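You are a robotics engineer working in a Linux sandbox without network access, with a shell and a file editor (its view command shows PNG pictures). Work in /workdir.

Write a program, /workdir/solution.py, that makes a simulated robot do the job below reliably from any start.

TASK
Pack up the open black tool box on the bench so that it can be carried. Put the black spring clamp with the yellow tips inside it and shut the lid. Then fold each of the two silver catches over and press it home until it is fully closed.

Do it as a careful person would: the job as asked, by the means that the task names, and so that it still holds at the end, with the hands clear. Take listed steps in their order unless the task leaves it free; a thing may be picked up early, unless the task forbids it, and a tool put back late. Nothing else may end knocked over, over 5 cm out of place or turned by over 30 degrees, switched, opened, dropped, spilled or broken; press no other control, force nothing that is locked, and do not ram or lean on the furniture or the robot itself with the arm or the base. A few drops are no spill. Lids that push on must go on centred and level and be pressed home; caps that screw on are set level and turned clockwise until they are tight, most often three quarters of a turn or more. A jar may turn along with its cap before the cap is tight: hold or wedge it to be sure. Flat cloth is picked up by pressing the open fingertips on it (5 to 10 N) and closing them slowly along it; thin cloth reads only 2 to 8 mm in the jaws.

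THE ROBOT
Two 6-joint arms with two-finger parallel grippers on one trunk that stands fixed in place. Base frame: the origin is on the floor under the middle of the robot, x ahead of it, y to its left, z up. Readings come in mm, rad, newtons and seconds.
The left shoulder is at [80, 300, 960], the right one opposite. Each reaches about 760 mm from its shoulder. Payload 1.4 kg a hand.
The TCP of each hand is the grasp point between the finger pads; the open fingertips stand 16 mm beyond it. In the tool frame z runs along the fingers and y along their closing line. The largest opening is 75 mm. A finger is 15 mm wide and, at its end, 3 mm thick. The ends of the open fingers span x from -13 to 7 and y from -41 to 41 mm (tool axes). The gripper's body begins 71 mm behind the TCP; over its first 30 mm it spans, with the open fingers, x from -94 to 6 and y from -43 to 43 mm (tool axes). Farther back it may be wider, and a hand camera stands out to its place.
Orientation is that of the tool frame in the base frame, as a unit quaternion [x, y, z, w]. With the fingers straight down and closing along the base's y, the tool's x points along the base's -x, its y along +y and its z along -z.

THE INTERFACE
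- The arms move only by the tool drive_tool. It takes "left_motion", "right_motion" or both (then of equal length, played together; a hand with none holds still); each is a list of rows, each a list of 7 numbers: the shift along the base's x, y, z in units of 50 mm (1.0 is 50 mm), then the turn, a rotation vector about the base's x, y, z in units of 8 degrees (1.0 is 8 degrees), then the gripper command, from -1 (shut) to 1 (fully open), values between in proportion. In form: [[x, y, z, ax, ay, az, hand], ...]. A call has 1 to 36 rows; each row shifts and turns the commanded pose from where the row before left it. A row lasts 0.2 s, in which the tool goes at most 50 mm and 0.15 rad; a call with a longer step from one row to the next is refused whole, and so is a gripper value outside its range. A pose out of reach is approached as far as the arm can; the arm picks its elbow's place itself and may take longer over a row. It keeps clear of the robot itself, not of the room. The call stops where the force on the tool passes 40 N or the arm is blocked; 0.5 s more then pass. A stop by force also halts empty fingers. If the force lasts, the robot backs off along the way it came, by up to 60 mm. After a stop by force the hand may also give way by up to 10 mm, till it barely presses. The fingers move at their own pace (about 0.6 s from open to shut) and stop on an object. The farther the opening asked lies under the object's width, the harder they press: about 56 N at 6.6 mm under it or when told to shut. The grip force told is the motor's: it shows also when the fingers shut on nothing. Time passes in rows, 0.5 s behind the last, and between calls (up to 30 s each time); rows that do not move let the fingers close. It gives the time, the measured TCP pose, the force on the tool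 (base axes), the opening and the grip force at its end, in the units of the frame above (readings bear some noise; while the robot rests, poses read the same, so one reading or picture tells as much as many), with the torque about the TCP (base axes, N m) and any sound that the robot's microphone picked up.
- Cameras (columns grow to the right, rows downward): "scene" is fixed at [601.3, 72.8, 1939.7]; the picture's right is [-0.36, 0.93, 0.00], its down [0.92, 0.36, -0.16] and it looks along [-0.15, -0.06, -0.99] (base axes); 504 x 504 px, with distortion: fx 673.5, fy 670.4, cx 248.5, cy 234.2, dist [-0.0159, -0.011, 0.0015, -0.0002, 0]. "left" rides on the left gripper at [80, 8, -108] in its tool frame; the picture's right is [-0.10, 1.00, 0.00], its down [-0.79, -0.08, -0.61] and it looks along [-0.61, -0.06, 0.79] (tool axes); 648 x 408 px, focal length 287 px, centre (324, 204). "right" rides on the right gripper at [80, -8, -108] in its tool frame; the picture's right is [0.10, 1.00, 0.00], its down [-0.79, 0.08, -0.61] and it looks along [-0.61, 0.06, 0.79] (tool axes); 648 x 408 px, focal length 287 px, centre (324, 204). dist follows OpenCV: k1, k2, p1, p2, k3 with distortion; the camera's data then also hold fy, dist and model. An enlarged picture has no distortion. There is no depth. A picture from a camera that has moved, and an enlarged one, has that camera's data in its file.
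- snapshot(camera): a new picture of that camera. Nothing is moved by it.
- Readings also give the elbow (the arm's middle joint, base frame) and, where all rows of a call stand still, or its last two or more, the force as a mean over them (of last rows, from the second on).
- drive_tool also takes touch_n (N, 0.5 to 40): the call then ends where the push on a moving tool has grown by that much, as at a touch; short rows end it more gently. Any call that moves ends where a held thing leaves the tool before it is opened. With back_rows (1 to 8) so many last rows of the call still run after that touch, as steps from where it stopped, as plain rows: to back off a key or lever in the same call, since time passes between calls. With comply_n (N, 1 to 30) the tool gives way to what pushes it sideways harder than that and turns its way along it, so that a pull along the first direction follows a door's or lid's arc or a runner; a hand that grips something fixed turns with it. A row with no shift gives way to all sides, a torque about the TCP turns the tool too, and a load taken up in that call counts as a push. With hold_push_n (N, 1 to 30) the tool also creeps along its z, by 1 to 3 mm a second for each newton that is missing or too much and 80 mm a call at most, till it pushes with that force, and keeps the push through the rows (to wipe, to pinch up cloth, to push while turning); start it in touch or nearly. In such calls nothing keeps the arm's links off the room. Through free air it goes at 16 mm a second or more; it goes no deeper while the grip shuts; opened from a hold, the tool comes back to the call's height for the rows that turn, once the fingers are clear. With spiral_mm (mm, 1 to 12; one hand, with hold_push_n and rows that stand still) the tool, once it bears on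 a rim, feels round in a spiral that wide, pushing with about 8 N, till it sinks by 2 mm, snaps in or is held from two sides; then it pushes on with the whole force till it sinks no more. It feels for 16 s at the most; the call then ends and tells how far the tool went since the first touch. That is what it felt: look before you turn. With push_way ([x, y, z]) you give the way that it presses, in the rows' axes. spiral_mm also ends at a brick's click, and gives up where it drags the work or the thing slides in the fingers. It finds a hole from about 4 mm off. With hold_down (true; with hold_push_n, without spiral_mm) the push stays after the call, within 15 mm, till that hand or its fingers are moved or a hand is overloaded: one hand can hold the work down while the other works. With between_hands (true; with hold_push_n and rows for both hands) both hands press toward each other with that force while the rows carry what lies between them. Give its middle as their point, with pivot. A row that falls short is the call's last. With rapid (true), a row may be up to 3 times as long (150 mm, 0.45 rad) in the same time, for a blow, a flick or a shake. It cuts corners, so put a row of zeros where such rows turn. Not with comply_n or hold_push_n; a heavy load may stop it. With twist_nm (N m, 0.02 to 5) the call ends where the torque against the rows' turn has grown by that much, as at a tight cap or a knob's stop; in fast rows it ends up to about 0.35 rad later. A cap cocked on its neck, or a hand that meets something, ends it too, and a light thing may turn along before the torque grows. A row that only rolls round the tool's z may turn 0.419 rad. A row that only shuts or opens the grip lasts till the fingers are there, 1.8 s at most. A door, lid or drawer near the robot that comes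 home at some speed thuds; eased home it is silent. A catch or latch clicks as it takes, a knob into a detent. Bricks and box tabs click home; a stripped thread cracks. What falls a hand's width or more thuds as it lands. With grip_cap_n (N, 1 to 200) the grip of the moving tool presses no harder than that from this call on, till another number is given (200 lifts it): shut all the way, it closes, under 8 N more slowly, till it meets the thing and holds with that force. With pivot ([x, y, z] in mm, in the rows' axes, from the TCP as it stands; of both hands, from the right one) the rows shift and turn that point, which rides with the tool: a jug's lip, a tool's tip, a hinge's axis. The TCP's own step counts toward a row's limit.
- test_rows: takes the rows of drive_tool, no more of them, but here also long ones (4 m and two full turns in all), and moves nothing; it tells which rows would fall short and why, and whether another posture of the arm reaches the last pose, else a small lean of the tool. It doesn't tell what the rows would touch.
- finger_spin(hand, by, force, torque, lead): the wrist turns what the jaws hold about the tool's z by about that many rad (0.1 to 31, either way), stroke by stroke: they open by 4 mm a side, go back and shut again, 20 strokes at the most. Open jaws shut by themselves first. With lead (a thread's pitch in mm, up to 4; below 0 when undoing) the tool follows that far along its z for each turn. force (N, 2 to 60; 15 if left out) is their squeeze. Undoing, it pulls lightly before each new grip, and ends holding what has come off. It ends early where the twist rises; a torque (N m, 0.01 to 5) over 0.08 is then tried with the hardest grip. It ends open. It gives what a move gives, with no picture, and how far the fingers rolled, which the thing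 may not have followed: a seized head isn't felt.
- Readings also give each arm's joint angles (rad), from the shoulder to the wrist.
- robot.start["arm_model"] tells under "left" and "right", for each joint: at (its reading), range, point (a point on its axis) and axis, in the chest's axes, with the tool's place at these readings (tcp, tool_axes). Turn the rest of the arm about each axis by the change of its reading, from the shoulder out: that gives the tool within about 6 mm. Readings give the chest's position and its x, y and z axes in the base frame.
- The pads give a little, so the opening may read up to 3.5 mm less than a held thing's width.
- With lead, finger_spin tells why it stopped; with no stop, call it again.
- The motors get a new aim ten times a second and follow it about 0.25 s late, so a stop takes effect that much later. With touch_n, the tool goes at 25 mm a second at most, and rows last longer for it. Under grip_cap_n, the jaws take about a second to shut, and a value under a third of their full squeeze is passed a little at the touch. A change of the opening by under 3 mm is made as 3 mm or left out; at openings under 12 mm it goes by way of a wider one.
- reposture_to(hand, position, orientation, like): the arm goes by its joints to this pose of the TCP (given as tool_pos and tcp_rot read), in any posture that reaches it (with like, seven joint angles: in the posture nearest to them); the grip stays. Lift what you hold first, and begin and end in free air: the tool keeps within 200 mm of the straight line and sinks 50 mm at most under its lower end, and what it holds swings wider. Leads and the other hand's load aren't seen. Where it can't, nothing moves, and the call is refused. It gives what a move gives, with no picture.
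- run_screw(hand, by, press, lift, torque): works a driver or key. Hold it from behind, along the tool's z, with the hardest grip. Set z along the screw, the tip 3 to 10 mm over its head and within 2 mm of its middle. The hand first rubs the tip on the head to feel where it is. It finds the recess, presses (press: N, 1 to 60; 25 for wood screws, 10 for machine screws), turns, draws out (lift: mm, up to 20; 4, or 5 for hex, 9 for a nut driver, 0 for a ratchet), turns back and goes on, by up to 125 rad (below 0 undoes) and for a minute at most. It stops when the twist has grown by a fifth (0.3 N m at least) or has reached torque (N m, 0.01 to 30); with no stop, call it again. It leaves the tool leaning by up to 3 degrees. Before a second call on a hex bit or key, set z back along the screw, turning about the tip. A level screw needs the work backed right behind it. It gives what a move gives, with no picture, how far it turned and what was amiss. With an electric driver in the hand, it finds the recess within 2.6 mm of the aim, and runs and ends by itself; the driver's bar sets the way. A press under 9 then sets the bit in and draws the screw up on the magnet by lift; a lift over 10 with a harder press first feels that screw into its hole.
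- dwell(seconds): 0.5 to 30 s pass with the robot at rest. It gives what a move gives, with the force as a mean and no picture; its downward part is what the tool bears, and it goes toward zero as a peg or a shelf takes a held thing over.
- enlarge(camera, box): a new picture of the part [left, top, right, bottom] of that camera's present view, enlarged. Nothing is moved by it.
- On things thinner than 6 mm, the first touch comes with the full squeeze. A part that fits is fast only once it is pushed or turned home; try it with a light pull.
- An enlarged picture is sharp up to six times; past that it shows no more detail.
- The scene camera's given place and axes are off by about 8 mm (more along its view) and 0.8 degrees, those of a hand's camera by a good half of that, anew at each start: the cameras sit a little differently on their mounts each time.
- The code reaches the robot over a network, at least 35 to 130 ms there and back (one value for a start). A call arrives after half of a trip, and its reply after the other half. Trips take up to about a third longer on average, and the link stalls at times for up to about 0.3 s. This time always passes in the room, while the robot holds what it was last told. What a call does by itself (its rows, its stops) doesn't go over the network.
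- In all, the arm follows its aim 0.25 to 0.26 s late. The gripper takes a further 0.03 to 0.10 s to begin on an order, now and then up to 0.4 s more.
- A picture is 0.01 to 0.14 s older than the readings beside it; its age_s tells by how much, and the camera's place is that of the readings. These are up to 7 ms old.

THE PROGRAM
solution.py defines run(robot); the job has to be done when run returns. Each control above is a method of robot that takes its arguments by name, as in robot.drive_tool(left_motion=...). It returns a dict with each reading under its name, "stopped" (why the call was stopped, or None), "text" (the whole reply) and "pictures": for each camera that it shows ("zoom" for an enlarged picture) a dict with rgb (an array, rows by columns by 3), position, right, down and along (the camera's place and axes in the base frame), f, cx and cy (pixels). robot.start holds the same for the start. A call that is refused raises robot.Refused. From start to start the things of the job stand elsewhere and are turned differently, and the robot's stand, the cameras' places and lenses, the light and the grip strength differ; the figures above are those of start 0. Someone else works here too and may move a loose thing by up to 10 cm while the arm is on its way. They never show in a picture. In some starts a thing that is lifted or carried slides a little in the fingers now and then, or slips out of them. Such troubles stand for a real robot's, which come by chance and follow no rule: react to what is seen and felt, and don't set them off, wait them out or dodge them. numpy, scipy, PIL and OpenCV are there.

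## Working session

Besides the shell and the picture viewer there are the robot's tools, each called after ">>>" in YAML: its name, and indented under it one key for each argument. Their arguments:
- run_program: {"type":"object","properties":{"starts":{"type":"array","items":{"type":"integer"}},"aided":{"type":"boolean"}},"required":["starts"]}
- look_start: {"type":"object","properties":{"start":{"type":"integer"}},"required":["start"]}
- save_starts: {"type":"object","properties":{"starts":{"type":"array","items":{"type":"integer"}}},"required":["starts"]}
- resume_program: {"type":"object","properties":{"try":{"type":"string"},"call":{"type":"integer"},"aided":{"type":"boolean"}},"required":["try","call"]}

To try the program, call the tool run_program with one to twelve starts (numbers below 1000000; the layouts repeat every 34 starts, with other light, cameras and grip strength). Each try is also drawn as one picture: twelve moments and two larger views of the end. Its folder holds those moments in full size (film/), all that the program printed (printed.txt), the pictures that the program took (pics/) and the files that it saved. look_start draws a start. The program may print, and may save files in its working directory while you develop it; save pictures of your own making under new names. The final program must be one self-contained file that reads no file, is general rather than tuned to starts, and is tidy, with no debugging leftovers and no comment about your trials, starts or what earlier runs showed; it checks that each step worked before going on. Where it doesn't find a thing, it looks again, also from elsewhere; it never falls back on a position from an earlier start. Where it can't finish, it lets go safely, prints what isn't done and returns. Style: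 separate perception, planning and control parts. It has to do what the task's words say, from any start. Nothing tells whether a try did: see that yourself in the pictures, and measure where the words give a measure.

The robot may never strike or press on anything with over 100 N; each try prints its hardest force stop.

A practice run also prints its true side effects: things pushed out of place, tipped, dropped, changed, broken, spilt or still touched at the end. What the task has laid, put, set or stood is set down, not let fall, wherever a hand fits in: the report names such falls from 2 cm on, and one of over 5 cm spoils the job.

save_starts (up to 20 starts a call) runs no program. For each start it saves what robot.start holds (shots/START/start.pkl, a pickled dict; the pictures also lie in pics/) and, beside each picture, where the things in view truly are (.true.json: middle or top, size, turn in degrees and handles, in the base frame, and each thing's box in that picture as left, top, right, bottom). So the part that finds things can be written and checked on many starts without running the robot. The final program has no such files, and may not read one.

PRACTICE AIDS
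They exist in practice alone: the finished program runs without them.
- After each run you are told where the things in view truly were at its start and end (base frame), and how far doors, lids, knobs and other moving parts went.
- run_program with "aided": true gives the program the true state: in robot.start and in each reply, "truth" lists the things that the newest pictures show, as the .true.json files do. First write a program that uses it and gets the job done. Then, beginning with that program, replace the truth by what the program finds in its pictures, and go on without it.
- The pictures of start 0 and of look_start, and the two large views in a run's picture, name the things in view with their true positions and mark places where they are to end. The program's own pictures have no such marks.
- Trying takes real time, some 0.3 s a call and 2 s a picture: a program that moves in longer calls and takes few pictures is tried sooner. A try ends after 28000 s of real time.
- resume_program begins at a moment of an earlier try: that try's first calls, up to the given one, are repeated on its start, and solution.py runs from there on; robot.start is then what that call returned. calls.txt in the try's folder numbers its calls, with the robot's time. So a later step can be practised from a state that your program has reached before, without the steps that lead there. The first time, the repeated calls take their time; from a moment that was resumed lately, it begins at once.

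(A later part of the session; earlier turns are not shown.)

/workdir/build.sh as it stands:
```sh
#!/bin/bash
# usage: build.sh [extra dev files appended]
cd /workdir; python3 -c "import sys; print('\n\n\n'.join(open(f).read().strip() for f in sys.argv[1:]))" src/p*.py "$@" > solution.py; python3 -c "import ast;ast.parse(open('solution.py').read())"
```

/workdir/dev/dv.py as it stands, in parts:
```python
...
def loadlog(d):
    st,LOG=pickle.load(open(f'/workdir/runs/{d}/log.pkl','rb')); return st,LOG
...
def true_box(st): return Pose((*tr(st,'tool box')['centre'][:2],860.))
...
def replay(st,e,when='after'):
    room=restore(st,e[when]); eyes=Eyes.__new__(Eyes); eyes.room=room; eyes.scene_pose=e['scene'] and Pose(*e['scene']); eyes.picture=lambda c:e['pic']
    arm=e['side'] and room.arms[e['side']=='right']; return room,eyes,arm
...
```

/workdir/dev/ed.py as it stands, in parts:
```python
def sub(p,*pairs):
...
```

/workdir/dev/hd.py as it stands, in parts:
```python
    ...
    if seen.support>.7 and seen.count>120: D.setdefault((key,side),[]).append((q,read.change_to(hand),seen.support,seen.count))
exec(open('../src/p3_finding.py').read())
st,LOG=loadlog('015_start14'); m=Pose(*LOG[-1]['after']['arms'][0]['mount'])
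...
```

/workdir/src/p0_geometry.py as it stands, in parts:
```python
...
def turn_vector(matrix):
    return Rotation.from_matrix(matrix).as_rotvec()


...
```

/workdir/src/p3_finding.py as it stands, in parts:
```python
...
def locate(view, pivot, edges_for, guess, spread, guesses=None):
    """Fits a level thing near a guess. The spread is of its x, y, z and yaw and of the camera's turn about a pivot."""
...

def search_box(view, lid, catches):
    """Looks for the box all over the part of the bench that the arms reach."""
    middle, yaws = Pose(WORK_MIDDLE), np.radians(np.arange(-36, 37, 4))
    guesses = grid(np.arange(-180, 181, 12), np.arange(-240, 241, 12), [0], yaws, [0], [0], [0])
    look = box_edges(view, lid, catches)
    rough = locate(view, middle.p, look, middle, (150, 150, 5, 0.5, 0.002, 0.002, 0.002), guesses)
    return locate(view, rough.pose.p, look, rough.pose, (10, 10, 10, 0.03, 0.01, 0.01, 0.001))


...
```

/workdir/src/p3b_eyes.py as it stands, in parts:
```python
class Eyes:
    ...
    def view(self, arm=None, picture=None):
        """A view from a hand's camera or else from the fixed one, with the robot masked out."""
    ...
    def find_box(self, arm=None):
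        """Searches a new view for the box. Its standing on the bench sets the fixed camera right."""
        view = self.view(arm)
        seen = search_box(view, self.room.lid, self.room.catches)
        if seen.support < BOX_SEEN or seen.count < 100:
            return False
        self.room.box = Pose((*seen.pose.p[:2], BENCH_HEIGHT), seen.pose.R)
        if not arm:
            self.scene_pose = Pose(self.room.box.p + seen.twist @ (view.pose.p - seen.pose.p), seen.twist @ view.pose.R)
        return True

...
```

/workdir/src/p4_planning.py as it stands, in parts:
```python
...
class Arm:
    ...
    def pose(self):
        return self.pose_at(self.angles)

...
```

```bash
cd /workdir; cat dev/dv.py; cat dev/force_box.py; cat dev/log.py; ls runs | tail -20
```

```text
import glob,json,pickle,time
exec(''.join(open(f).read() for f in sorted(glob.glob('/workdir/src/p*.py'))))
np.set_printoptions(precision=1,suppress=True,linewidth=200)
def loadpic(path):
    c=json.load(open(path.replace('.png','.json'))); c['rgb']=cv2.imread(path)[:,:,::-1].copy(); return c
def things(s): return {x['name']:x for x in json.load(open(f'/workdir/shots/{s}/pics/000_scene.true.json'))['things']}
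def start(s): return pickle.load(open(f'/workdir/shots/{s}/start.pkl','rb'))
def draw(pic,view,edges,cam,sc=1.5,crop=None,text='',gamma=.6):
    im=cv2.resize((255*(pic['rgb']/255.)**gamma).astype(np.uint8),None,fx=sc,fy=sc,interpolation=cv2.INTER_CUBIC)
    px=view.project(edges.points,cam); ok=view.shows(px); e=edges[ok]; px=px[ok]
    if len(px):
      off,st=edge_offsets(view,e,px,e.normals(view,cam),3)
      for p,o,s in zip(px,off,st):
        cv2.circle(im,tuple(np.round(((p+.5)*sc-.5)*16).astype(int).tolist()),18,(0,255,0) if abs(o)<1.5 and s>.2 else (255,0,0),-1,cv2.LINE_AA,4)
    if crop is not None:
        x0,y0,x1,y1=[int(c*sc) for c in crop]; im=np.pad(im,((600,600),(600,600),(0,0)))[y0+600:y1+600,x0+600:x1+600].copy()
    cv2.putText(im,text,(4,14),0,.45,(0,255,255)); return im
def sheet(ims,nc,path='/workdir/pics/m.png'):
    h=max(i.shape[0] for i in ims); w=max(i.shape[1] for i in ims)
    ims=[np.pad(i,((0,h-i.shape[0]),(0,w-i.shape[1]),(0,0))) for i in ims]; ims+=[0*ims[0]]*(-len(ims)%nc)
    cv2.imwrite(path,np.vstack([np.hstack(ims[i:i+nc]) for i in range(0,len(ims),nc)])[:,:,::-1])
def deg(x): x=np.array(x,float); x[...,3:]=np.degrees(x[...,3:]); return x
def loadlog(d):
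    st,LOG=pickle.load(open(f'/workdir/runs/{d}/log.pkl','rb')); return st,LOG
def tr(e,name):
    for t in e['truth'] or []:
        if t['name']==name: return t
def true_box(st): return Pose((*tr(st,'tool box')['centre'][:2],860.))
def mounts(st,LOG):
    M={}
    for side in ('left','right'):
        fs=[]
        for e in LOG:
            if e['side']==side and e['w']>70:
                v=View(e['pic']); m=Pose(*e['pose']).inverse()@v.pose; ed=finger_edges(e['w'])
                fs.append(fit_model(v,lambda c:ed,m.nudged,[4,4,4,.007,.007,.007]))
        if fs:
            best=sorted(fs,key=lambda f:-f.support)[:3]; M[side]=(m.nudged(np.mean([f.x for f in best],0)),fs)
    return M
def hide_hand(v,hand,w):
    for side in (-1,1):
        P=np.array([(x,side*(w/2+t*k),z) for z,low,t in FINGER for x in (low,7) for k in (0,1)]); v.hide(hand.place(P))
    v.hide(hand.place(grid([-96,7],[-55,55],[-64,-100])))
def restore(st,state):
    arms=[Arm(st,'left'),Arm(st,'right')]; room=Room(arms,state['box'] and Pose(*state['box'])); room.clamp=state['clamp'] and Pose(*state['clamp']); room.lid=state['lid']; room.catches=list(state['catches']); room.litter=state['litter']
    for a,d in zip(arms,state['arms']):
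        for k,v in d.items(): setattr(a,k,Pose(*v) if isinstance(v,tuple) else (v if v.ndim else v.item()))
    return room
def replay(st,e,when='after'):
    room=restore(st,e[when]); eyes=Eyes.__new__(Eyes); eyes.room=room; eyes.scene_pose=e['scene'] and Pose(*e['scene']); eyes.picture=lambda c:e['pic']
    arm=e['side'] and room.arms[e['side']=='right']; return room,eyes,arm
def overlay(st,e,sc=1,crop=None):
    room,eyes,arm=replay(st,e); v=eyes.view(arm); cam=room.box.inverse()@v.pose; ed=[box_edges(v,room.lid,room.catches)(cam).placed(room.box)]
    if room.clamp: ed.append(clamp_edges(v)(room.clamp.inverse()@v.pose).placed(room.clamp))
    if arm:
        full=View(e['pic'],v.pose); ed=Edges.join(ed); ed=ed[v.shows(v.project(ed.points))]; ed=[ed,finger_edges(arm.opening).placed(arm.pose)]; v=full
    return draw(e['pic'],v,Edges.join(ed),v.pose,sc,crop,f"p{e['n']} {e['name']} {e['side']}")
def show(run,ns,nc=2,sc=1.1):
    st,LOG=loadlog(run); sheet([overlay(st,e,sc) for n in ns for e in LOG if e['n']==n],nc)


# ---- development logging (never in the final file)
import pickle as _pk, time as _tm, traceback as _tb
np.set_printoptions(precision=1, suppress=True, linewidth=220)
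_F = open("dbg.txt", "w"); _LOG = []; _CALLS = []; _T = {}; _S = {"n": 0, "pic": 0}
def _w(*a): print(*a, file=_F, flush=True)
def _deg(x): x = np.array(x, float); x[..., 3:] = np.degrees(x[..., 3:]); return x
class _Proxy:
    def __init__(s, r): s.r = r; s.start = r.start; s.Refused = r.Refused; s.truth(r.start)
    def truth(s, rep):
        for t in rep.get("truth") or []: _T[t["name"]] = t
    def drive_tool(s, **k):
        rep = s.r.drive_tool(**k); _S["n"] += 1; _S["rep"] = rep
        extra = [l for l in rep["text"].split("\n") if l and not l.startswith(("left_", "right_", "chest", "clock", "truth"))]
        extra = [l for l in extra if "joints allow" not in l and "stops so far" not in l]
        if extra: _w("   !! call", _S["n"], extra)
        _CALLS.append(dict(n=_S["n"], rows=k, rep={a: b for a, b in rep.items() if a not in ("pictures", "truth")}))
        return rep
    def snapshot(s, camera):
        rep = s.r.snapshot(camera=camera); _S["n"] += 1; _S["pic"] += 1; s.truth(rep); _S["picture"] = rep["pictures"][camera]; _S["cam"] = camera; _S["truth"] = rep.get("truth"); return rep
    def __getattr__(s, n): return getattr(s.r, n)
def _state(room):
    return dict(box=room.box and (room.box.p, room.box.R), clamp=room.clamp and (room.clamp.p, room.clamp.R), lid=room.lid, catches=list(room.catches), litter=room.litter,
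                arms=[{k: ((v.p, v.R) if isinstance(v, Pose) else np.copy(v)) for k, v in a.__dict__.items() if k not in ("kinematics", "side")} for a in room.arms])
def _true(room):
    out = ""
    if "tool box" in _T:
        tb = Pose.flat(*_T["tool box"]["centre"][:2], 860, 0); out += f"TRUE box {tb.p[:2]} {_T['tool box'].get('yaw')}"
        out += " " + str([_T[n].get("now") for n in ("tool box lid", "tool box right catch", "tool box left catch") if n in _T])
        if "spring clamp" in _T and room.clamp is not None:
            t = _T["spring clamp"]; c = Pose.flat(*t["handles"][0][:2], 860, np.radians(t["yaw"])) @ Pose((43, 0, 0))
            out += f" clamp err {_deg((tb.inverse() @ c).change_to(room.box.inverse() @ room.clamp))[[0, 1, 5]]}"
    return out
_locate, _fitm = locate, fit_model
def fit_model(*a, **k):
    f = _fitm(*a, **k); _S.setdefault("fits", []).append((round(float(f.support), 2), f.count, round(f.merit))); return f
def _eye(name):
    f = getattr(Eyes, name)
    def g(self, *a, **k):
        before = _state(self.room); sp = self.scene_pose; _S["fits"] = []; arm = a[0] if a and isinstance(a[0], Arm) else None; h = arm and arm.pose; t = _tm.process_time()
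        r = f(self, *a, **k)
        if arm:
            m = arm.kinematics.forward(arm.angles).inverse() @ View(_S["picture"]).pose; d = np.linalg.norm(np.abs(m.p) - [80, 8, 108])
        if name != "held_pose": show = r
        else: show = r and _deg(a[1].change_to(r))
        if name == "sight_box": show = f"{r} lid {self.room.lid}"
        _w(f"  [{_S['n']}/p{_S['pic']}] {name} {arm.side if arm else ''} -> {show}", sorted(_S["fits"], key=lambda f: -f[2])[:3], f"hand+={_deg(h.change_to(arm.pose))}" if arm else "", _true(self.room), f"{_tm.process_time() - t:.1f}s")
        _LOG.append(dict(name=name, n=_S["pic"], side=arm and arm.side, pic=_S["picture"], before=before, after=_state(self.room), scene=sp and (sp.p, sp.R), truth=_S["truth"], args=[(x.p, x.R) if isinstance(x, Pose) else x for x in a if not isinstance(x, Arm)]))
        return r
    setattr(Eyes, name, g)
for _n in [n for n, v in Eyes.__dict__.items() if callable(v) and n not in ("__init__", "picture", "view", "check_mount")]: _eye(_n)
def _step(name):
    f = getattr(Packer, name)
    def g(self, *a, **k):
        _w(f"[{_S['n']}] {name}", *[x.side if isinstance(x, Arm) else x for x in a if isinstance(x, (Arm, int))])
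        try: return f(self, *a, **k)
        except Exception as e: _w(f"  raised in {name}: {e!r}"); raise
    setattr(Packer, name, g)
for _n in [n for n, v in Packer.__dict__.items() if callable(v) and n not in ("__init__", "persist", "stand_off", "go_to_lookout", "press", "home_in", "look_at_clamp", "check_hold")]: _step(_n)
_follow, _grip, _drive, _press, _pg, _pl = Rig.follow, Rig.set_grip, Rig.play, Rig.press, plan_grasp, Packer.lay_clamp
def _fol(self, arm, postures, speed, *a, **k):
    _follow(self, arm, postures, speed, *a, **k); e = _deg(arm.pose_at(postures[-1]).change_to(arm.pose))
    _w(f"    [{_S['n']}] follow {arm.side[0]} at {self.room.box.local(arm.pose.p).round()} err {e[:3]} {np.linalg.norm(e[3:]):.1f}d F {np.round(_S['rep'][arm.side + '_force'])} w {arm.opening:.0f}", "touch" if k.get("touching") else "")
def _gr(self, arm, opening, *a, **k): _grip(self, arm, opening, *a, **k); _w(f"    [{_S['n']}] grip {arm.side[0]} {opening:.0f} -> {arm.opening:.1f}")
def _dr(self, ways, *a, **k):
    try: _drive(self, ways, *a, **k)
    finally: _CALLS[-1]["aims"] = {a.side: a.aim.copy() for a in self.room.arms}; _CALLS[-1]["press"] = _S.get("press")
    if _S.get("press"): _w(f"     [{_S['n']}] press", *[f"{a.side[0]} {self.room.box.local(a.pose.at(FINGERTIP))} F {np.round(_S['rep'][a.side + '_force'])} off {np.linalg.norm(a.kinematics.forward(a.aim).p - a.kinematics.forward(a.angles).p):.0f}" for a in ways])
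def _pr(self, ways, *a, **k):
    _S["press"] = True; _w("    press axes", *[(a.pose.R[:, 2] * 100).round() for a in ways])
    try: return _press(self, ways, *a, **k)
    finally: _S["press"] = False
def plan_grasp(room, arm, *a):
    g = _pg(room, arm, *a); _w("    grasp site", g.held.inverse().p[:2].round(), "lean", round(np.degrees(np.arcsin(g.snug.R[2, 1]))), "tilt", round(np.degrees(np.arccos(-g.snug.R[2, 2]))), "clamp", room.box.local(room.clamp.p), round(np.degrees(room.clamp.yaw)), "litter", len(room.litter)); return g
Rig.follow, Rig.set_grip, Rig.play, Rig.press = _fol, _gr, _dr, _pr
_run = run
def run(robot):
    try: _run(_Proxy(robot))
    except Exception: _w(_tb.format_exc()); print(_tb.format_exc()[-600:])
    finally: _pk.dump((robot.start, _LOG), open("log.pkl", "wb")); _pk.dump(_CALLS, open("calls.pkl", "wb"))

_fb = Eyes.find_box
Eyes.find_box = lambda self, arm=None: bool(arm) and _fb(self, arm)
_fol0 = Rig.follow
Rig.follow = lambda self, *a, **k: (_fol0 if self.room.box else _follow)(self, *a, **k)


# ---- development logging (never in the final file)
import pickle as _pk, time as _tm, traceback as _tb
np.set_printoptions(precision=1, suppress=True, linewidth=220)
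_F = open("dbg.txt", "w"); _LOG = []; _CALLS = []; _T = {}; _S = {"n": 0, "pic": 0}
def _w(*a): print(*a, file=_F, flush=True)
def _deg(x): x = np.array(x, float); x[..., 3:] = np.degrees(x[..., 3:]); return x
class _Proxy:
    def __init__(s, r): s.r = r; s.start = r.start; s.Refused = r.Refused; s.truth(r.start)
    def truth(s, rep):
        for t in rep.get("truth") or []: _T[t["name"]] = t
    def drive_tool(s, **k):
        rep = s.r.drive_tool(**k); _S["n"] += 1; _S["rep"] = rep
        extra = [l for l in rep["text"].split("\n") if l and not l.startswith(("left_", "right_", "chest", "clock", "truth"))]
        extra = [l for l in extra if "joints allow" not in l and "stops so far" not in l]
        if extra: _w("   !! call", _S["n"], extra)
        _CALLS.append(dict(n=_S["n"], rows=k, rep={a: b for a, b in rep.items() if a not in ("pictures", "truth")}))
        return rep
    def snapshot(s, camera):
        rep = s.r.snapshot(camera=camera); _S["n"] += 1; _S["pic"] += 1; s.truth(rep); _S["picture"] = rep["pictures"][camera]; _S["cam"] = camera; _S["truth"] = rep.get("truth"); return rep
    def __getattr__(s, n): return getattr(s.r, n)
def _state(room):
    return dict(box=room.box and (room.box.p, room.box.R), clamp=room.clamp and (room.clamp.p, room.clamp.R), lid=room.lid, catches=list(room.catches), litter=room.litter,
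                arms=[{k: ((v.p, v.R) if isinstance(v, Pose) else np.copy(v)) for k, v in a.__dict__.items() if k not in ("kinematics", "side")} for a in room.arms])
def _true(room):
    out = ""
    if "tool box" in _T:
        tb = Pose.flat(*_T["tool box"]["centre"][:2], 860, 0); out += f"TRUE box {tb.p[:2]} {_T['tool box'].get('yaw')}"
        out += " " + str([_T[n].get("now") for n in ("tool box lid", "tool box right catch", "tool box left catch") if n in _T])
        if "spring clamp" in _T and room.clamp is not None:
            t = _T["spring clamp"]; c = Pose.flat(*t["handles"][0][:2], 860, np.radians(t["yaw"])) @ Pose((43, 0, 0))
            out += f" clamp err {_deg((tb.inverse() @ c).change_to(room.box.inverse() @ room.clamp))[[0, 1, 5]]}"
    return out
_locate, _fitm = locate, fit_model
def fit_model(*a, **k):
    f = _fitm(*a, **k); _S.setdefault("fits", []).append((round(float(f.support), 2), f.count, round(f.merit))); return f
def _eye(name):
    f = getattr(Eyes, name)
    def g(self, *a, **k):
        before = _state(self.room); sp = self.scene_pose; _S["fits"] = []; arm = a[0] if a and isinstance(a[0], Arm) else None; h = arm and arm.pose; t = _tm.process_time()
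        r = f(self, *a, **k)
        if arm:
            m = arm.kinematics.forward(arm.angles).inverse() @ View(_S["picture"]).pose; d = np.linalg.norm(np.abs(m.p) - [80, 8, 108])
        if name != "held_pose": show = r
        else: show = r and _deg(a[1].change_to(r))
        if name == "sight_box": show = f"{r} lid {self.room.lid}"
        _w(f"  [{_S['n']}/p{_S['pic']}] {name} {arm.side if arm else ''} -> {show}", sorted(_S["fits"], key=lambda f: -f[2])[:3], f"hand+={_deg(h.change_to(arm.pose))}" if arm else "", _true(self.room), f"{_tm.process_time() - t:.1f}s")
        _LOG.append(dict(name=name, n=_S["pic"], side=arm and arm.side, pic=_S["picture"], before=before, after=_state(self.room), scene=sp and (sp.p, sp.R), truth=_S["truth"], args=[(x.p, x.R) if isinstance(x, Pose) else x for x in a if not isinstance(x, Arm)]))
        return r
    setattr(Eyes, name, g)
for _n in [n for n, v in Eyes.__dict__.items() if callable(v) and n not in ("__init__", "picture", "view", "check_mount")]: _eye(_n)
def _step(name):
    f = getattr(Packer, name)
    def g(self, *a, **k):
        _w(f"[{_S['n']}] {name}", *[x.side if isinstance(x, Arm) else x for x in a if isinstance(x, (Arm, int))])
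        try: return f(self, *a, **k)
        except Exception as e: _w(f"  raised in {name}: {e!r}"); raise
    setattr(Packer, name, g)
for _n in [n for n, v in Packer.__dict__.items() if callable(v) and n not in ("__init__", "persist", "stand_off", "go_to_lookout", "press", "home_in", "look_at_clamp", "check_hold")]: _step(_n)
_follow, _grip, _drive, _press, _pg, _pl = Rig.follow, Rig.set_grip, Rig.play, Rig.press, plan_grasp, Packer.lay_clamp
def _fol(self, arm, postures, speed, *a, **k):
    _follow(self, arm, postures, speed, *a, **k); e = _deg(arm.pose_at(postures[-1]).change_to(arm.pose))
    _w(f"    [{_S['n']}] follow {arm.side[0]} at {self.room.box.local(arm.pose.p).round()} err {e[:3]} {np.linalg.norm(e[3:]):.1f}d F {np.round(_S['rep'][arm.side + '_force'])} w {arm.opening:.0f}", "touch" if k.get("touching") else "")
def _gr(self, arm, opening, *a, **k): _grip(self, arm, opening, *a, **k); _w(f"    [{_S['n']}] grip {arm.side[0]} {opening:.0f} -> {arm.opening:.1f}")
def _dr(self, ways, *a, **k):
    try: _drive(self, ways, *a, **k)
    finally: _CALLS[-1]["aims"] = {a.side: a.aim.copy() for a in self.room.arms}; _CALLS[-1]["press"] = _S.get("press")
    if _S.get("press"): _w(f"     [{_S['n']}] press", *[f"{a.side[0]} {self.room.box.local(a.pose.at(FINGERTIP))} F {np.round(_S['rep'][a.side + '_force'])} off {np.linalg.norm(a.kinematics.forward(a.aim).p - a.kinematics.forward(a.angles).p):.0f}" for a in ways])
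def _pr(self, ways, *a, **k):
    _S["press"] = True; _w("    press axes", *[(a.pose.R[:, 2] * 100).round() for a in ways])
    try: return _press(self, ways, *a, **k)
    finally: _S["press"] = False
def plan_grasp(room, arm, *a):
    g = _pg(room, arm, *a); _w("    grasp site", g.held.inverse().p[:2].round(), "lean", round(np.degrees(np.arcsin(g.snug.R[2, 1]))), "tilt", round(np.degrees(np.arccos(-g.snug.R[2, 2]))), "clamp", room.box.local(room.clamp.p), round(np.degrees(room.clamp.yaw)), "litter", len(room.litter)); return g
Rig.follow, Rig.set_grip, Rig.play, Rig.press = _fol, _gr, _dr, _pr
_run = run
def run(robot):
    try: _run(_Proxy(robot))
    except Exception: _w(_tb.format_exc()); print(_tb.format_exc()[-600:])
    finally: _pk.dump((robot.start, _LOG), open("log.pkl", "wb")); _pk.dump(_CALLS, open("calls.pkl", "wb"))
027_start25
027_start26
027_start27
027_start28
027_start29
027_start30
027_start32
027_start33
028_start0
028_start1
028_start14
028_start28
028_start5
028_start9
029_start1
029_start15
029_start19
030_start100
030_start116
031_start116
```

```bash
cd /workdir && cat src/p7_task.py
```

```text
# =================================================================================== task

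# Where each hand looks at the box from: the point looked at, the distance and the way, in the box frame.
LOOKOUTS = {"left": (((0, 100, 80), 450, (0.3, -1, -0.6)), ((0, 100, 80), 430, (0.7, -0.7, -0.9))),
            "right": (((-60, -80, 130), 430, (1, 0.3, -0.7)), ((-60, -60, 130), 430, (0.7, 0.7, -0.8)))}
SEARCH_PLACES = ((-110, 190, 0), (110, 190, 0), (0, 0, 0), (-260, 60, 0), (260, 60, 0))
LID_ANGLES = (0.0, 4.0, 8.0, 15.0, 25.0, 35.0, 45.0, 55.0, 70.0, 85.0, LID_OPEN)
LID_TIPPED, LID_CAUGHT = 54.0, 48.0  # the lid is pushed to the first angle and sinks onto the fingers at the second
CATCH_SPOT, BRACE_SPOT = (CATCH_HINGE[0] + 15, 143.0), (LID_HINGE[1], 150.0)
STAND_OFF = 12.0
TRIES = 3


class Packer:
    """The steps of the job. Each tells whether it is known to be done, and is repeated until it is."""

    def __init__(self, robot):
        self.left, self.right = Arm(robot.start, "left"), Arm(robot.start, "right")
        self.room = Room((self.left, self.right))
        self.eyes, self.rig = Eyes(robot, self.room), Rig(robot, self.room)
        self.grasp, self.failed_grips, self.misses, self.lid_is_home = None, [], [], False

    def persist(self, step, rounds):
        """Repeats a step until it is done; gives None then, or else what stood in the way."""
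        trouble = "it did not take"
        for _ in range(rounds):
            try:
                if step():
                    return None
            except Mishap as mishap:
                trouble = str(mishap)
                with suppress(Mishap):
                    self.draw_back()
        return trouble

    def draw_back(self):
        """Draws the hands back from what they are at work on."""
        if self.left.opening < 5:
            self.left.load = NO_BALLS
        for arm in self.room.arms if self.room.box else ():
            if self.room.clearance(arm, arm.angles) < TRAVEL_CLEARANCE:
                self.rig.follow(arm, plan_retreat(self.room, arm), 12, touching=True)

    def go_to_lookout(self, arm, number=0):
        target, distance, way = LOOKOUTS[arm.side][number]
        self.rig.travel(arm, plan_look(self.room, arm, self.room.box.at(target), distance, self.room.box.R @ way))

    def take_bearings(self, arm, lids=()):
        """Brings a hand to where it sees the whole box, and sets it right by what it sees."""
        for number in range(len(LOOKOUTS[arm.side])):
            self.go_to_lookout(arm, number)
            if self.eyes.sight_box(arm, 15, self.eyes.watch_box(lids)):
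                return
        raise Mishap(f"the {arm.side} hand's camera does not find the box")

    def survey(self):
        """Lifts the hands off the bench and finds the box: from above, or else with the left hand's camera."""
        found = self.eyes.find_box()
        for arm in self.room.arms:
            self.rig.follow(arm, plan_lift(arm), 25)
        if found or self.eyes.find_box():
            return True
        for height in (250, 170, 90):
            self.rig.follow(self.left, [plan_glance(self.left, WORK_MIDDLE + height * Z)], 25)
            if self.eyes.find_box(self.left):
                return True
        return False

    # ------------------------------------------------------------------------------ the clamp

    def stow_clamp(self):
        if not len(self.left.load):
            self.find_clamp()
            if self.room.is_in_box(self.room.clamp.p):
                self.room.clamp = None
                return True
            self.take_clamp()
        self.lay_clamp()
        return False

    def find_clamp(self):
        """Looks for the clamp from above, then with the hand's camera from one place after another."""
        arm, room = self.left, self.room
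        self.take_bearings(arm)
        if self.eyes.find_clamp() or self.eyes.find_clamp(arm):
            return
        for place in SEARCH_PLACES:
            with suppress(Mishap):
                self.rig.travel(arm, plan_look(room, arm, room.box.at(place), 340, -Z))
                if self.eyes.find_clamp(arm):
                    return
        raise Mishap("the clamp is not to be seen")

    def look_at_clamp(self):
        """Lets the grasp follow the clamp as the hand sees it now; tells by how much, or None if it is not seen."""
        before = self.room.clamp
        if not self.eyes.sight_clamp(self.left):
            return None
        self.grasp.move(self.room.clamp @ before.inverse())
        return before.distance_to(self.room.clamp, 80)

    def note_miss(self):
        """Gives up an approach on which the hand has lost sight of the clamp.

        Once the view from above has shown it at the same place after two misses, the hand goes by that view.
        """
        if sum(self.room.clamp.distance_to(place, 80) < 25 for place in self.misses) < 2:
            self.misses.append(self.room.clamp)
            raise Mishap("the clamp is no longer where it was")

    def reach_for_clamp(self):
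        """Brings the open fingers down around the clamp, and begins anew whenever it is seen to lie otherwise."""
        arm, rig = self.left, self.rig
        for _ in range(2 * TRIES):
            self.grasp = plan_grasp(self.room, arm, self.failed_grips)
            rig.set_grip(arm, self.grasp.opening)
            rig.travel(arm, self.grasp.way_in(arm)[0])
            if self.home_in():
                return
            if arm.pose.p[2] < BENCH_HEIGHT + 65:
                rig.follow(arm, [raised(arm, arm.pose @ Pose(-20 * Z), 30)], 12)
        raise Mishap("the fingers do not get around the clamp")

    def home_in(self):
        """Sinks toward the clamp from one look to the next; tells whether the fingers have got around it."""
        arm, rig, grasp = self.left, self.rig, self.grasp
        for look in range(2 * TRIES):
            shift = self.look_at_clamp()
            if shift is None:
                self.note_miss()
                shift = 0.0
            if shift > 22 or shift > 10 and grasp.leeway(self.room, arm) < LEAST_LEEWAY:
                break
            way_in = grasp.way_in(arm)
            if look == 0 or shift > 10:
                rig.follow(arm, way_in[1:3], 12)
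                continue
            rig.follow(arm, way_in[3:], 8, touching=True)
            if self.look_at_clamp() is None or grasp.is_reached(arm.pose):
                return True
            rig.follow(arm, way_in[3:1:-1], 10)
        return False

    def take_clamp(self):
        """Grips the clamp, the fingertips skimming the bench as they close, and lifts it a little."""
        if self.grasp:
            self.failed_grips.append(self.grasp.grip)
        self.reach_for_clamp()
        arm, rig, grasp = self.left, self.rig, self.grasp
        way_in = grasp.way_in(arm)
        rig.follow(arm, straight(arm, grasp.snug.shifted(-4 * Z)), 5, touching=True)
        rig.set_grip(arm, grasp.width + 8)
        rig.set_grip(arm, 0)
        if not grasp.width - 9 < arm.opening < grasp.width + 7:
            rig.set_grip(arm, grasp.opening)
            rig.follow(arm, way_in[::-1], 12)
            raise Mishap("the fingers did not close on the clamp as planned")
        self.room.clamp, arm.load = None, place_balls(grasp.held, clamp_balls())
        rig.follow(arm, plan_lifting(self.room, arm, arm.pose, grasp.held, grasp.width).way_out, 10)

    def check_hold(self):
        """Sees how the clamp sits in the hand; tells by how much it has slid."""
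        arm, grasp, before = self.left, self.grasp, self.grasp.held
        if arm.opening < 5:
            raise Mishap("the clamp slipped out of the fingers")
        grasp.held = self.eyes.held_pose(arm, before) or before
        arm.load = place_balls(grasp.held, clamp_balls())
        return before.distance_to(grasp.held, 80)

    def lay_clamp(self):
        """Carries the clamp over the box and lays it on the floor, or puts it back if it is held too badly."""
        self.check_hold()
        for _ in range(TRIES):
            laying = plan_laying(self.room, self.left, self.grasp.held, self.grasp.width)
            if laying is NO_LAYING:
                return self.put_clamp_back()
            self.rig.travel(self.left, laying.way_in[0])
            box = self.room.box
            self.eyes.watch_box()
            if self.check_hold() < 12 and self.room.box is box:
                return self.set_clamp_down(laying.pose, laying.way_in)
        raise Mishap("the clamp keeps sliding in the fingers")

    def put_clamp_back(self):
        arm, pose = self.left, self.grasp.snug
        balls = place_balls(pose, arm.load)
        pose = pose.shifted(max(0, BENCH_HEIGHT + CLAMP_LEVEL - balls[:, 2].min()) * Z)
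        way_in = np.array([raised(arm, pose @ Pose(-back * Z), 0) for back in (45, 30, 15)])
        self.rig.travel(arm, way_in[0])
        self.set_clamp_down(pose, way_in)

    def set_clamp_down(self, pose, way_in):
        arm, rig = self.left, self.rig
        rig.follow(arm, way_in[1:], 15)
        rig.lower(arm, pose)
        rig.set_grip(arm, min(arm.opening + 22, FULL_OPENING))
        arm.load = NO_BALLS
        rig.follow(arm, way_in[::-1], 15)

    # ------------------------------------------------------------------ the lid and the catches

    def shut_lid(self):
        self.take_bearings(self.left, LID_ANGLES)
        if self.room.lid == 0 and self.lid_is_home:
            return True
        clicks = self.rig.clicks
        self.take_bearings(self.right)
        if self.room.lid > LID_TIPPED + 10:
            self.lower_lid()
            self.lid_is_home = self.rig.clicks > clicks
        else:
            self.push_lid(0.0, HARDEST_PUSH)
            self.press({self.right: -Z})
            self.lid_is_home = True
        self.go_to_lookout(self.right)
        return False

    def lower_lid(self):
        """The right hand tips the lid over onto the left fingers, which let it down on the box."""
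        arm, rig = self.left, self.rig
        down, out = map(arm.angles_for, plan_lid_rest(self.room, arm, LID_CAUGHT))
        rig.set_grip(arm, 0)
        rig.travel(arm, down[0])
        self.push_lid(LID_TIPPED, 5)
        self.room.lid = LID_CAUGHT
        rig.follow(arm, down[1:], 18, touching=True)
        rig.follow(arm, out, 8, touching=True)
        self.room.lid = 0.0

    def push_lid(self, angle, force):
        arm, rig = self.right, self.rig
        postures = arm.angles_for(plan_lid_push(self.room, arm, angle, force))
        rig.set_grip(arm, 0)
        rig.travel(arm, postures[0])
        rig.follow(arm, postures[1:], 14, touching=True)
        self.room.lid = angle

    def stand_off(self, arm, spot, way, axes):
        pose = hand_at(spot - STAND_OFF * way, axes)
        self.rig.follow(arm, straight(arm, pose), 10)
        self.rig.settle(arm, arm.angles_for(pose))

    def press(self, ways):
        """Presses from where the fingertips stand, and backs away."""
        ends = {arm: arm.pose.shifted(-2.5 * STAND_OFF * way) for arm, way in ways.items()}
        self.rig.press(ways)
        for arm, end in ends.items():
            self.rig.follow(arm, straight(arm, end), 15)

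    def back_box(self, spot, way):
        """Brings the right fingertips to stand off a spot of the box's back."""
        arm, start = self.right, spot - 3.5 * STAND_OFF * way
        axes = plan_touch(arm, [(start, self.room), (spot, self.room)], way)
        self.rig.set_grip(arm, 0)
        self.rig.travel(arm, arm.angles_for(hand_at(start, axes)))
        self.stand_off(arm, spot, way, axes)

    def close_catch(self, index):
        """Folds a catch over with the left hand and presses it home, while the right hand backs the box."""
        arm, rig, room = self.left, self.rig, self.room
        self.take_bearings(arm)
        place, inward, clicks = CATCH_PLACES[index], -room.box.R[:, 1], rig.clicks
        spot, path = room.box.at((place, *CATCH_SPOT)), fold_path(room, index)
        folding = room.without(f"catch {index}")
        stages = [(tip, room) for tip in path[:3]] + [(tip, folding) for tip in (*path[3::2], spot)]
        axes = plan_touch(arm, stages, inward)
        rig.set_grip(arm, 0)
        rig.travel(arm, arm.angles_for(hand_at(path[0], axes)))
        self.eyes.sight_box(arm, 5)
        rig.follow(arm, arm.angles_for(hand_at(path[:3], axes)), 10)
        rig.follow(arm, arm.angles_for(hand_at(path[3:], axes)), 10, touching=True)
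        self.stand_off(arm, spot, inward, axes)
        if rig.clicks == clicks:
            self.back_box(room.box.at((place, *BRACE_SPOT)), -inward)
            self.press({arm: inward, self.right: -inward})
        if rig.clicks > clicks:
            room.catches[index] = 0.0
        return rig.clicks > clicks

    def stand_clear(self):
        """Sets down what is still held, and takes both hands away from the box."""
        if len(self.left.load):
            self.put_clamp_back()
        for arm in self.room.arms if self.room.box else ():
            self.go_to_lookout(arm)
        return True


def run(robot):
    packer = Packer(robot)
    stages = [[("finding the tool box", packer.survey, TRIES)],
              [("putting the clamp in the box", packer.stow_clamp, 4 * TRIES)],
              [("shutting the lid", packer.shut_lid, 2 * TRIES)],
              [("closing the near catch", partial(packer.close_catch, 0), TRIES),
               ("closing the far catch", partial(packer.close_catch, 1), TRIES)]]
    troubles = {}
    for stage in stages:
        is_stuck = any(troubles.values())
        for name, step, rounds in stage:
            troubles[name] = "a step before it is not done" if is_stuck else packer.persist(step, rounds)
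    troubles["taking the hands away"] = packer.persist(packer.stand_clear, TRIES)
    for name, trouble in troubles.items():
        if trouble:
            print(f"Not done: {name} ({trouble}).")
```

```bash
cd /workdir && cat src/p6_control.py; cat dev/ed.py; cat dev/sm.py
```

```text
# ================================================================================ control

FRICTION_LAG = np.array([0.0037, 0.011, 0.006, 0.006, 0.007, 0.0065])  # rad
ROWS_PER_CALL = 36
MOST_PUSH_STEPS = 28
PUSH_STEP = 2.5  # N
HAND_BEND = 0.8  # mm / N


def paced(paths, speed, rest):
    """Cuts the arms' equally long paths into rows of at most `speed` mm that start and end gently."""
    sizes = []
    for arm, path in paths.items():
        poses = arm.kinematics.forward(path)
        turns = turn_vector(poses.R[1:] @ np.swapaxes(poses.R[:-1], 1, 2))
        sizes += [np.linalg.norm(np.diff(poses.p, axis=0), axis=1), 300 * np.linalg.norm(turns, axis=1)]
    ends = np.r_[0, np.cumsum(np.max(sizes, axis=0) + 1e-6)]
    time = np.r_[np.linspace(0, 1, int(1.5 * ends[-1] / speed) + 2), np.ones(rest)]
    marks = ends[-1] * time ** 2 * (3 - 2 * time)
    return {arm: np.column_stack([np.interp(marks, ends, joint) for joint in path.T]) for arm, path in paths.items()}


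def rows_for(arm, aims):
    """The rows of drive_tool that lead from the first of these aims through the others."""
    poses = arm.kinematics.forward(aims)
    turns = np.degrees(turn_vector(poses.R[1:] @ np.swapaxes(poses.R[:-1], 1, 2)))
    grip = np.full(len(turns), 2 * arm.grip / FULL_OPENING - 1)
    return np.column_stack([np.diff(poses.p, axis=0) / 50, turns / 8, grip]).tolist()


def is_strained(arm, aim):
    """Whether an arm pushes with all the force allowed, or an aim lies farther off than it can steadily bear."""
    aimed, reached = arm.kinematics.forward(np.array([aim, arm.angles])).p
    return np.linalg.norm(arm.force) > HARDEST_PUSH or np.linalg.norm(aimed - reached) > 98


class Rig:
    """Moves the arms, and counts the clicks that it hears."""

    def __init__(self, robot, room):
        self.robot, self.room, self.clicks = robot, room, 0

    def play(self, steps):
        """Takes the arms' aims through equally long lists of joint angles, one row for each step."""
        for first in range(0, len(next(iter(steps.values()))) - 1, ROWS_PER_CALL):
            aims = {arm: path[first:first + ROWS_PER_CALL + 1] for arm, path in steps.items()}
            try:
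                reply = self.robot.drive_tool(**{f"{arm.side}_motion": rows_for(arm, aims[arm]) for arm in aims})
            except self.robot.Refused as refusal:
                raise Mishap(f"a move was refused ({refusal})") from refusal
            self.clicks += reply["text"].count("click")
            for arm in self.room.arms:
                arm.read(reply)
                arm.aim = arm.angles if reply["stopped"] else aims.get(arm, [arm.aim])[-1]
            if reply["stopped"]:
                raise Mishap(f"a move was cut short ({reply['stopped']})")

    def drive(self, ways, speed, rest=0):
        """Takes the arms' aims gently through equally long lists of joint angles; `rest` still rows follow."""
        paths = {arm: np.vstack([np.linspace(arm.aim, way[0], 10), *way[1:]]) for arm, way in ways.items()}
        self.play(paced(paths, speed, rest))

    def set_grip(self, arm, opening):
        arm.grip = float(opening)
        self.drive({arm: [arm.aim]}, 10, rest=2)

    def follow(self, arm, postures, speed, touching=False):
        """Goes through postures, aiming beyond each by what friction holds the joints back.

        What else a free arm ends off its aim, but for a little scatter, is sag, which the next moves make up for.
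        """
        path = [arm.angles]
        for posture in postures:
            path += list(between(path[-1], posture))
        heading = np.clip(np.diff(path, axis=0) / 0.0007, -1, 1)
        self.drive({arm: path[1:] + FRICTION_LAG * heading}, speed)
        if not touching and not arm.is_held_back:
            lag = np.where(np.abs(heading[-1]) == 1, heading[-1], (arm.aim - arm.angles) / FRICTION_LAG)
            sag = arm.angles + FRICTION_LAG * lag.clip(-1, 1) - arm.aim
            size = np.linalg.norm(arm.kinematics.jacobian(arm.angles)[:3] @ sag)
            arm.aim = arm.aim + (1 - 4 / max(size, 8)) * sag

    def settle(self, arm, goal, tolerance=2.5):
        """Brings the hand right to a posture that it is near."""
        for _ in range(2):
            shifts = arm.kinematics.jacobian(arm.angles)[:3] * (goal - arm.angles)
            if np.linalg.norm(shifts.sum(1)) < tolerance:
                break
            self.follow(arm, [np.where(np.linalg.norm(shifts, axis=0) > tolerance / 2, goal, arm.angles)], 10)

    def travel(self, arm, goal):
        """Goes to a posture along a free route."""
        for stop in plan_route(self.room, arm, goal):
            self.follow(arm, [stop], 25 if len(arm.load) else 40)

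    def lower(self, arm, pose):
        """Sinks to a pose, and on past it till what the hand holds rests on something."""
        for depth in (7, 14, 21):
            goal = pose.shifted(-depth * Z)
            self.follow(arm, straight(arm, goal), 5, touching=True)
            if arm.pose.p[2] - goal.p[2] > 3.5:
                return

    def press(self, ways):
        """Pushes with the arms' fingertips along their ways until something clicks, and lets up again."""
        aims = {arm: [arm.aim] for arm in ways}
        with suppress(Mishap):
            if self.lean(ways):
                self.shove(ways)
        self.drive(aims, 12)

    def lean(self, ways):
        """Pushes evenly and ever harder; tells whether the arms bear all that they can and no click has come.

        The joints are aimed off by as much as the push makes them give, and the fingertips are kept from sliding.
        """
        def tip(arm):
            return arm.kinematics.forward(arm.angles) @ Pose(FINGERTIP)

        clicks, tips = self.clicks, {arm: tip(arm) for arm in ways}
        for _ in range(MOST_PUSH_STEPS):
            pushes = {arm: max(-dot(arm.force, way), 0) for arm, way in ways.items()}
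            errors = {arm: tip(arm).change_to(tips[arm]) for arm in ways}
            if self.clicks > clicks or any(-dot(errors[arm][:3], way) > 40 + pushes[arm] for arm, way in ways.items()):
                break
            aims = {}
            for arm, way in ways.items():
                more = np.clip(min(pushes.values()) + PUSH_STEP + 1 - pushes[arm], 0, PUSH_STEP)
                slide = np.r_[0.6 * (errors[arm][:3] - way * dot(errors[arm][:3], way)), 0.3 * errors[arm][3:]]
                back = np.linalg.solve(arm.kinematics.jacobian(arm.angles, FINGERTIP), slide)
                aims[arm] = arm.aim + give(arm, arm.angles, more * way) + back
            if any(is_strained(arm, aim) for arm, aim in aims.items()):
                return True
            self.drive({arm: [aim] for arm, aim in aims.items()}, 10, rest=2)
        return False

    def shove(self, ways):
        """Raises the push that the arms lean with to the hardest allowed, for a moment.

        A slanting hand bends the way it slants, and is drawn back by as much.
        """
        push = np.mean([-dot(arm.force, way) for arm, way in ways.items()])
        more = np.clip(HARDEST_PUSH - push, 0, 1.3 * max(push, 0))
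        shares, steps = np.array([0, 1, 2, 3, 3, 2, 1, 0, -1])[:, None] / 3, {}
        for arm, way in ways.items():
            slant = arm.pose.R[:, 2] - way * dot(arm.pose.R[:, 2], way)
            back = np.linalg.solve(arm.kinematics.jacobian(arm.angles), np.r_[-HAND_BEND * more * slant, 0, 0, 0])
            steps[arm] = arm.aim + shares * ((arm.aim - arm.angles) * more / max(push, 1) + back)
        self.play(steps)


def sub(p,*pairs):
    p='/workdir/'+('src/' if '/' not in p else '')+p; s=open(p).read()
    for a,b in pairs:
        if isinstance(a,tuple):
            i=s.index(a[0]); j=s.index(a[1],i) if a[1] else len(s); s=s[:i]+b+s[j:]
        else:
            assert a in s,(p,a); s=s.replace(a,b)
    open(p,'w').write(s)
import sys,glob,re
for d in sorted(sum([glob.glob(f'/workdir/runs/{a}*') for a in sys.argv[1:]],[])):
    L=open(d+'/dbg.txt').read().split('\n'); out=[]; box=None; step=''; sup={}
    for l in L:
        m=re.match(r'\[(\d+)\] (\w+) ?(\w*)',l)
        if m and m[2] in('take_clamp','lay_clamp','put_clamp_back','lower_lid','push_lid','close_catch','stand_clear','draw_back'): out.append({'take_clamp':'T','lay_clamp':'L','put_clamp_back':'PUTBACK','lower_lid':'lid','push_lid':'p'+m[3],'close_catch':'c'+m[3],'stand_clear':'end','draw_back':'BACK'}[m[2]])
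        if 'grasp site' in l: out.append('g'+''.join(re.findall(r'site (\[.*?\]) lean (\S+) tilt (\S+)',l)[0][:1]).replace('.','').replace('  ',' ').replace('[ ','['))
        if 'raised in' in l and (not out or out[-1]!='!'+l.split(': ',1)[1][8:60]): out.append('!'+l.split(': ',1)[1][8:60])
        if '!! call' in l: out.append(('K' if 'click' in l else '')+('b' if 'blocked' in l else '')+('F' if 'force on the tool' in l else '')+('' if any(k in l for k in('click','blocked','force on the tool')) else l[10:90]))
        if re.search(r'(sight_clamp|find_clamp|find_box).*-> False',l) or re.search(r'held_pose.*-> None',l): out.append('no:'+l.split()[1])
        m=re.search(r'held_pose left -> \[(.*?)\]',l)
        if m:
            v=[float(x) for x in m[1].split()]
            if max(map(abs,v))>7: out.append(f'slide{[round(x) for x in v]}')
        m=re.search(r'TRUE box \[(.*?)\]',l)
        if m:
            b=[float(x) for x in m[1].split()]
            if box and max(abs(b[0]-box[0]),abs(b[1]-box[1]))>2.5: out.append(f'box{b[0]-box[0]:+.0f}{b[1]-box[1]:+.0f}')
            box=b
        m=re.search(r'sight_box \w+ -> True lid (\S+)',l)
        if m and m[1] not in('105.0','0.0'): out.append('LID'+m[1])
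        m=re.search(r'\] (find_box|watch_box|find_clamp|sight_clamp|held_pose).*?\[\(([\d.]+), \d+',l)
        if m: sup[m[1]]=min(sup.get(m[1],1),float(m[2]))
    print(d.split('/')[-1][4:],' '.join(out),'|',*[f"{k[0]+k.split('_')[1][0]}{v:.2f}".replace('0.','.') for k,v in sup.items()],open(d+'/printed.txt').read().strip()[:200])
```

```bash
cd /workdir/dev && export OMP_NUM_THREADS=1 && python3 - <<'E'
from ed import sub
sub('p3_finding.py',
('''def search_box(view, lid, catches):
    """Looks for the box all over the part of the bench that the arms reach."""''','''def search_box(view, lid, catches, hand=None):
    """Looks for the box all over the part of the bench that the arms reach; a hand's camera may be turned more."""'''),
('''    return locate(view, rough.pose.p, look, rough.pose, (10, 10, 10, 0.03, 0.01, 0.01, 0.001))
''','''    if hand:
        return locate(view, hand.p, look, rough.pose, (25, 25, 15, 0.05, 0.05, 0.05, 0.001))
    return locate(view, rough.pose.p, look, rough.pose, (10, 10, 10, 0.03, 0.01, 0.01, 0.001))
'''))
sub('p3b_eyes.py',('seen = search_box(view, self.room.lid, self.room.catches)','seen = search_box(view, self.room.lid, self.room.catches, arm and arm.pose)'))
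E
cat > /tmp/hb.py <<'E'
from dv import *
for run in ('031_start116','030_start116','030_start100'):
    st,LOG=loadlog(run); tb=true_box(st)
    for e in LOG:
        if e['name']=='find_box' and e['side']:
            room,eyes,arm=replay(st,e,'before'); v=eyes.view(arm)
            s=search_box(v,room.lid,room.catches,arm.pose)
            print(run,e['n'],round(s.support,2),s.count,s.pose.p-tb.p,np.degrees(s.pose.yaw),np.degrees(turn_vector(s.twist)))
E
PYTHONPATH=.:$PYTHONPATH python3 /tmp/hb.py; grep -n "__bool__\|__len__" ../src/p0_geometry.py
```

```text
031_start116 1 0.8 271 [-6.2  7.3 17.7] -0.20643783899842982 [-3.8  3.7  0. ]
031_start116 2 0.82 256 [-5.8  7.7 18.6] -0.11217309476137084 [-3.9  3.6  0. ]
031_start116 3 0.82 256 [-3.4  3.2 21. ] -0.09728707806632975 [-3.2  4.3  0. ]
031_start116 4 0.79 275 [-4.8  7.6 17.3] -0.016708200795964242 [-3.8  3.6 -0. ]
031_start116 5 0.83 273 [-4.2  5.6 15.1] -0.3563545525055198 [-3.6  3.8  0. ]
031_start116 6 0.84 248 [ 0.7  4.9 18.2] 0.16425413386787532 [-2.9  4.5  0. ]
031_start116 7 0.8 268 [-5.4  7.9 17.7] -0.055205702793254985 [-3.8  3.6  0. ]
031_start116 8 0.82 254 [-6.3  7.7 18.4] -0.12646662240005063 [-3.9  3.5  0. ]
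031_start116 9 0.83 255 [-3.2  3.9 21.4] -0.17764634119388373 [-3.1  4.3 -0. ]
030_start116 1 0.85 189 [ 3.7  8.  17.3] 0.33380216749628994 [-1.9  4.6  0. ]
030_start116 2 0.85 191 [ 1.8  6.9 17.1] -0.19327284872402328 [-1.7  4.5 -0. ]
030_start116 3 0.83 187 [ 2.7  5.  17.5] 0.05466831284491371 [-1.8  4.6  0. ]
030_start100 1 0.93 144 [23.7  6.4  0.5] 3.189222982285848 [ 0.7 -1.8  0. ]
```

```bash
cd /workdir && ./build.sh dev/force_box.py
```

```text
(no output)
```

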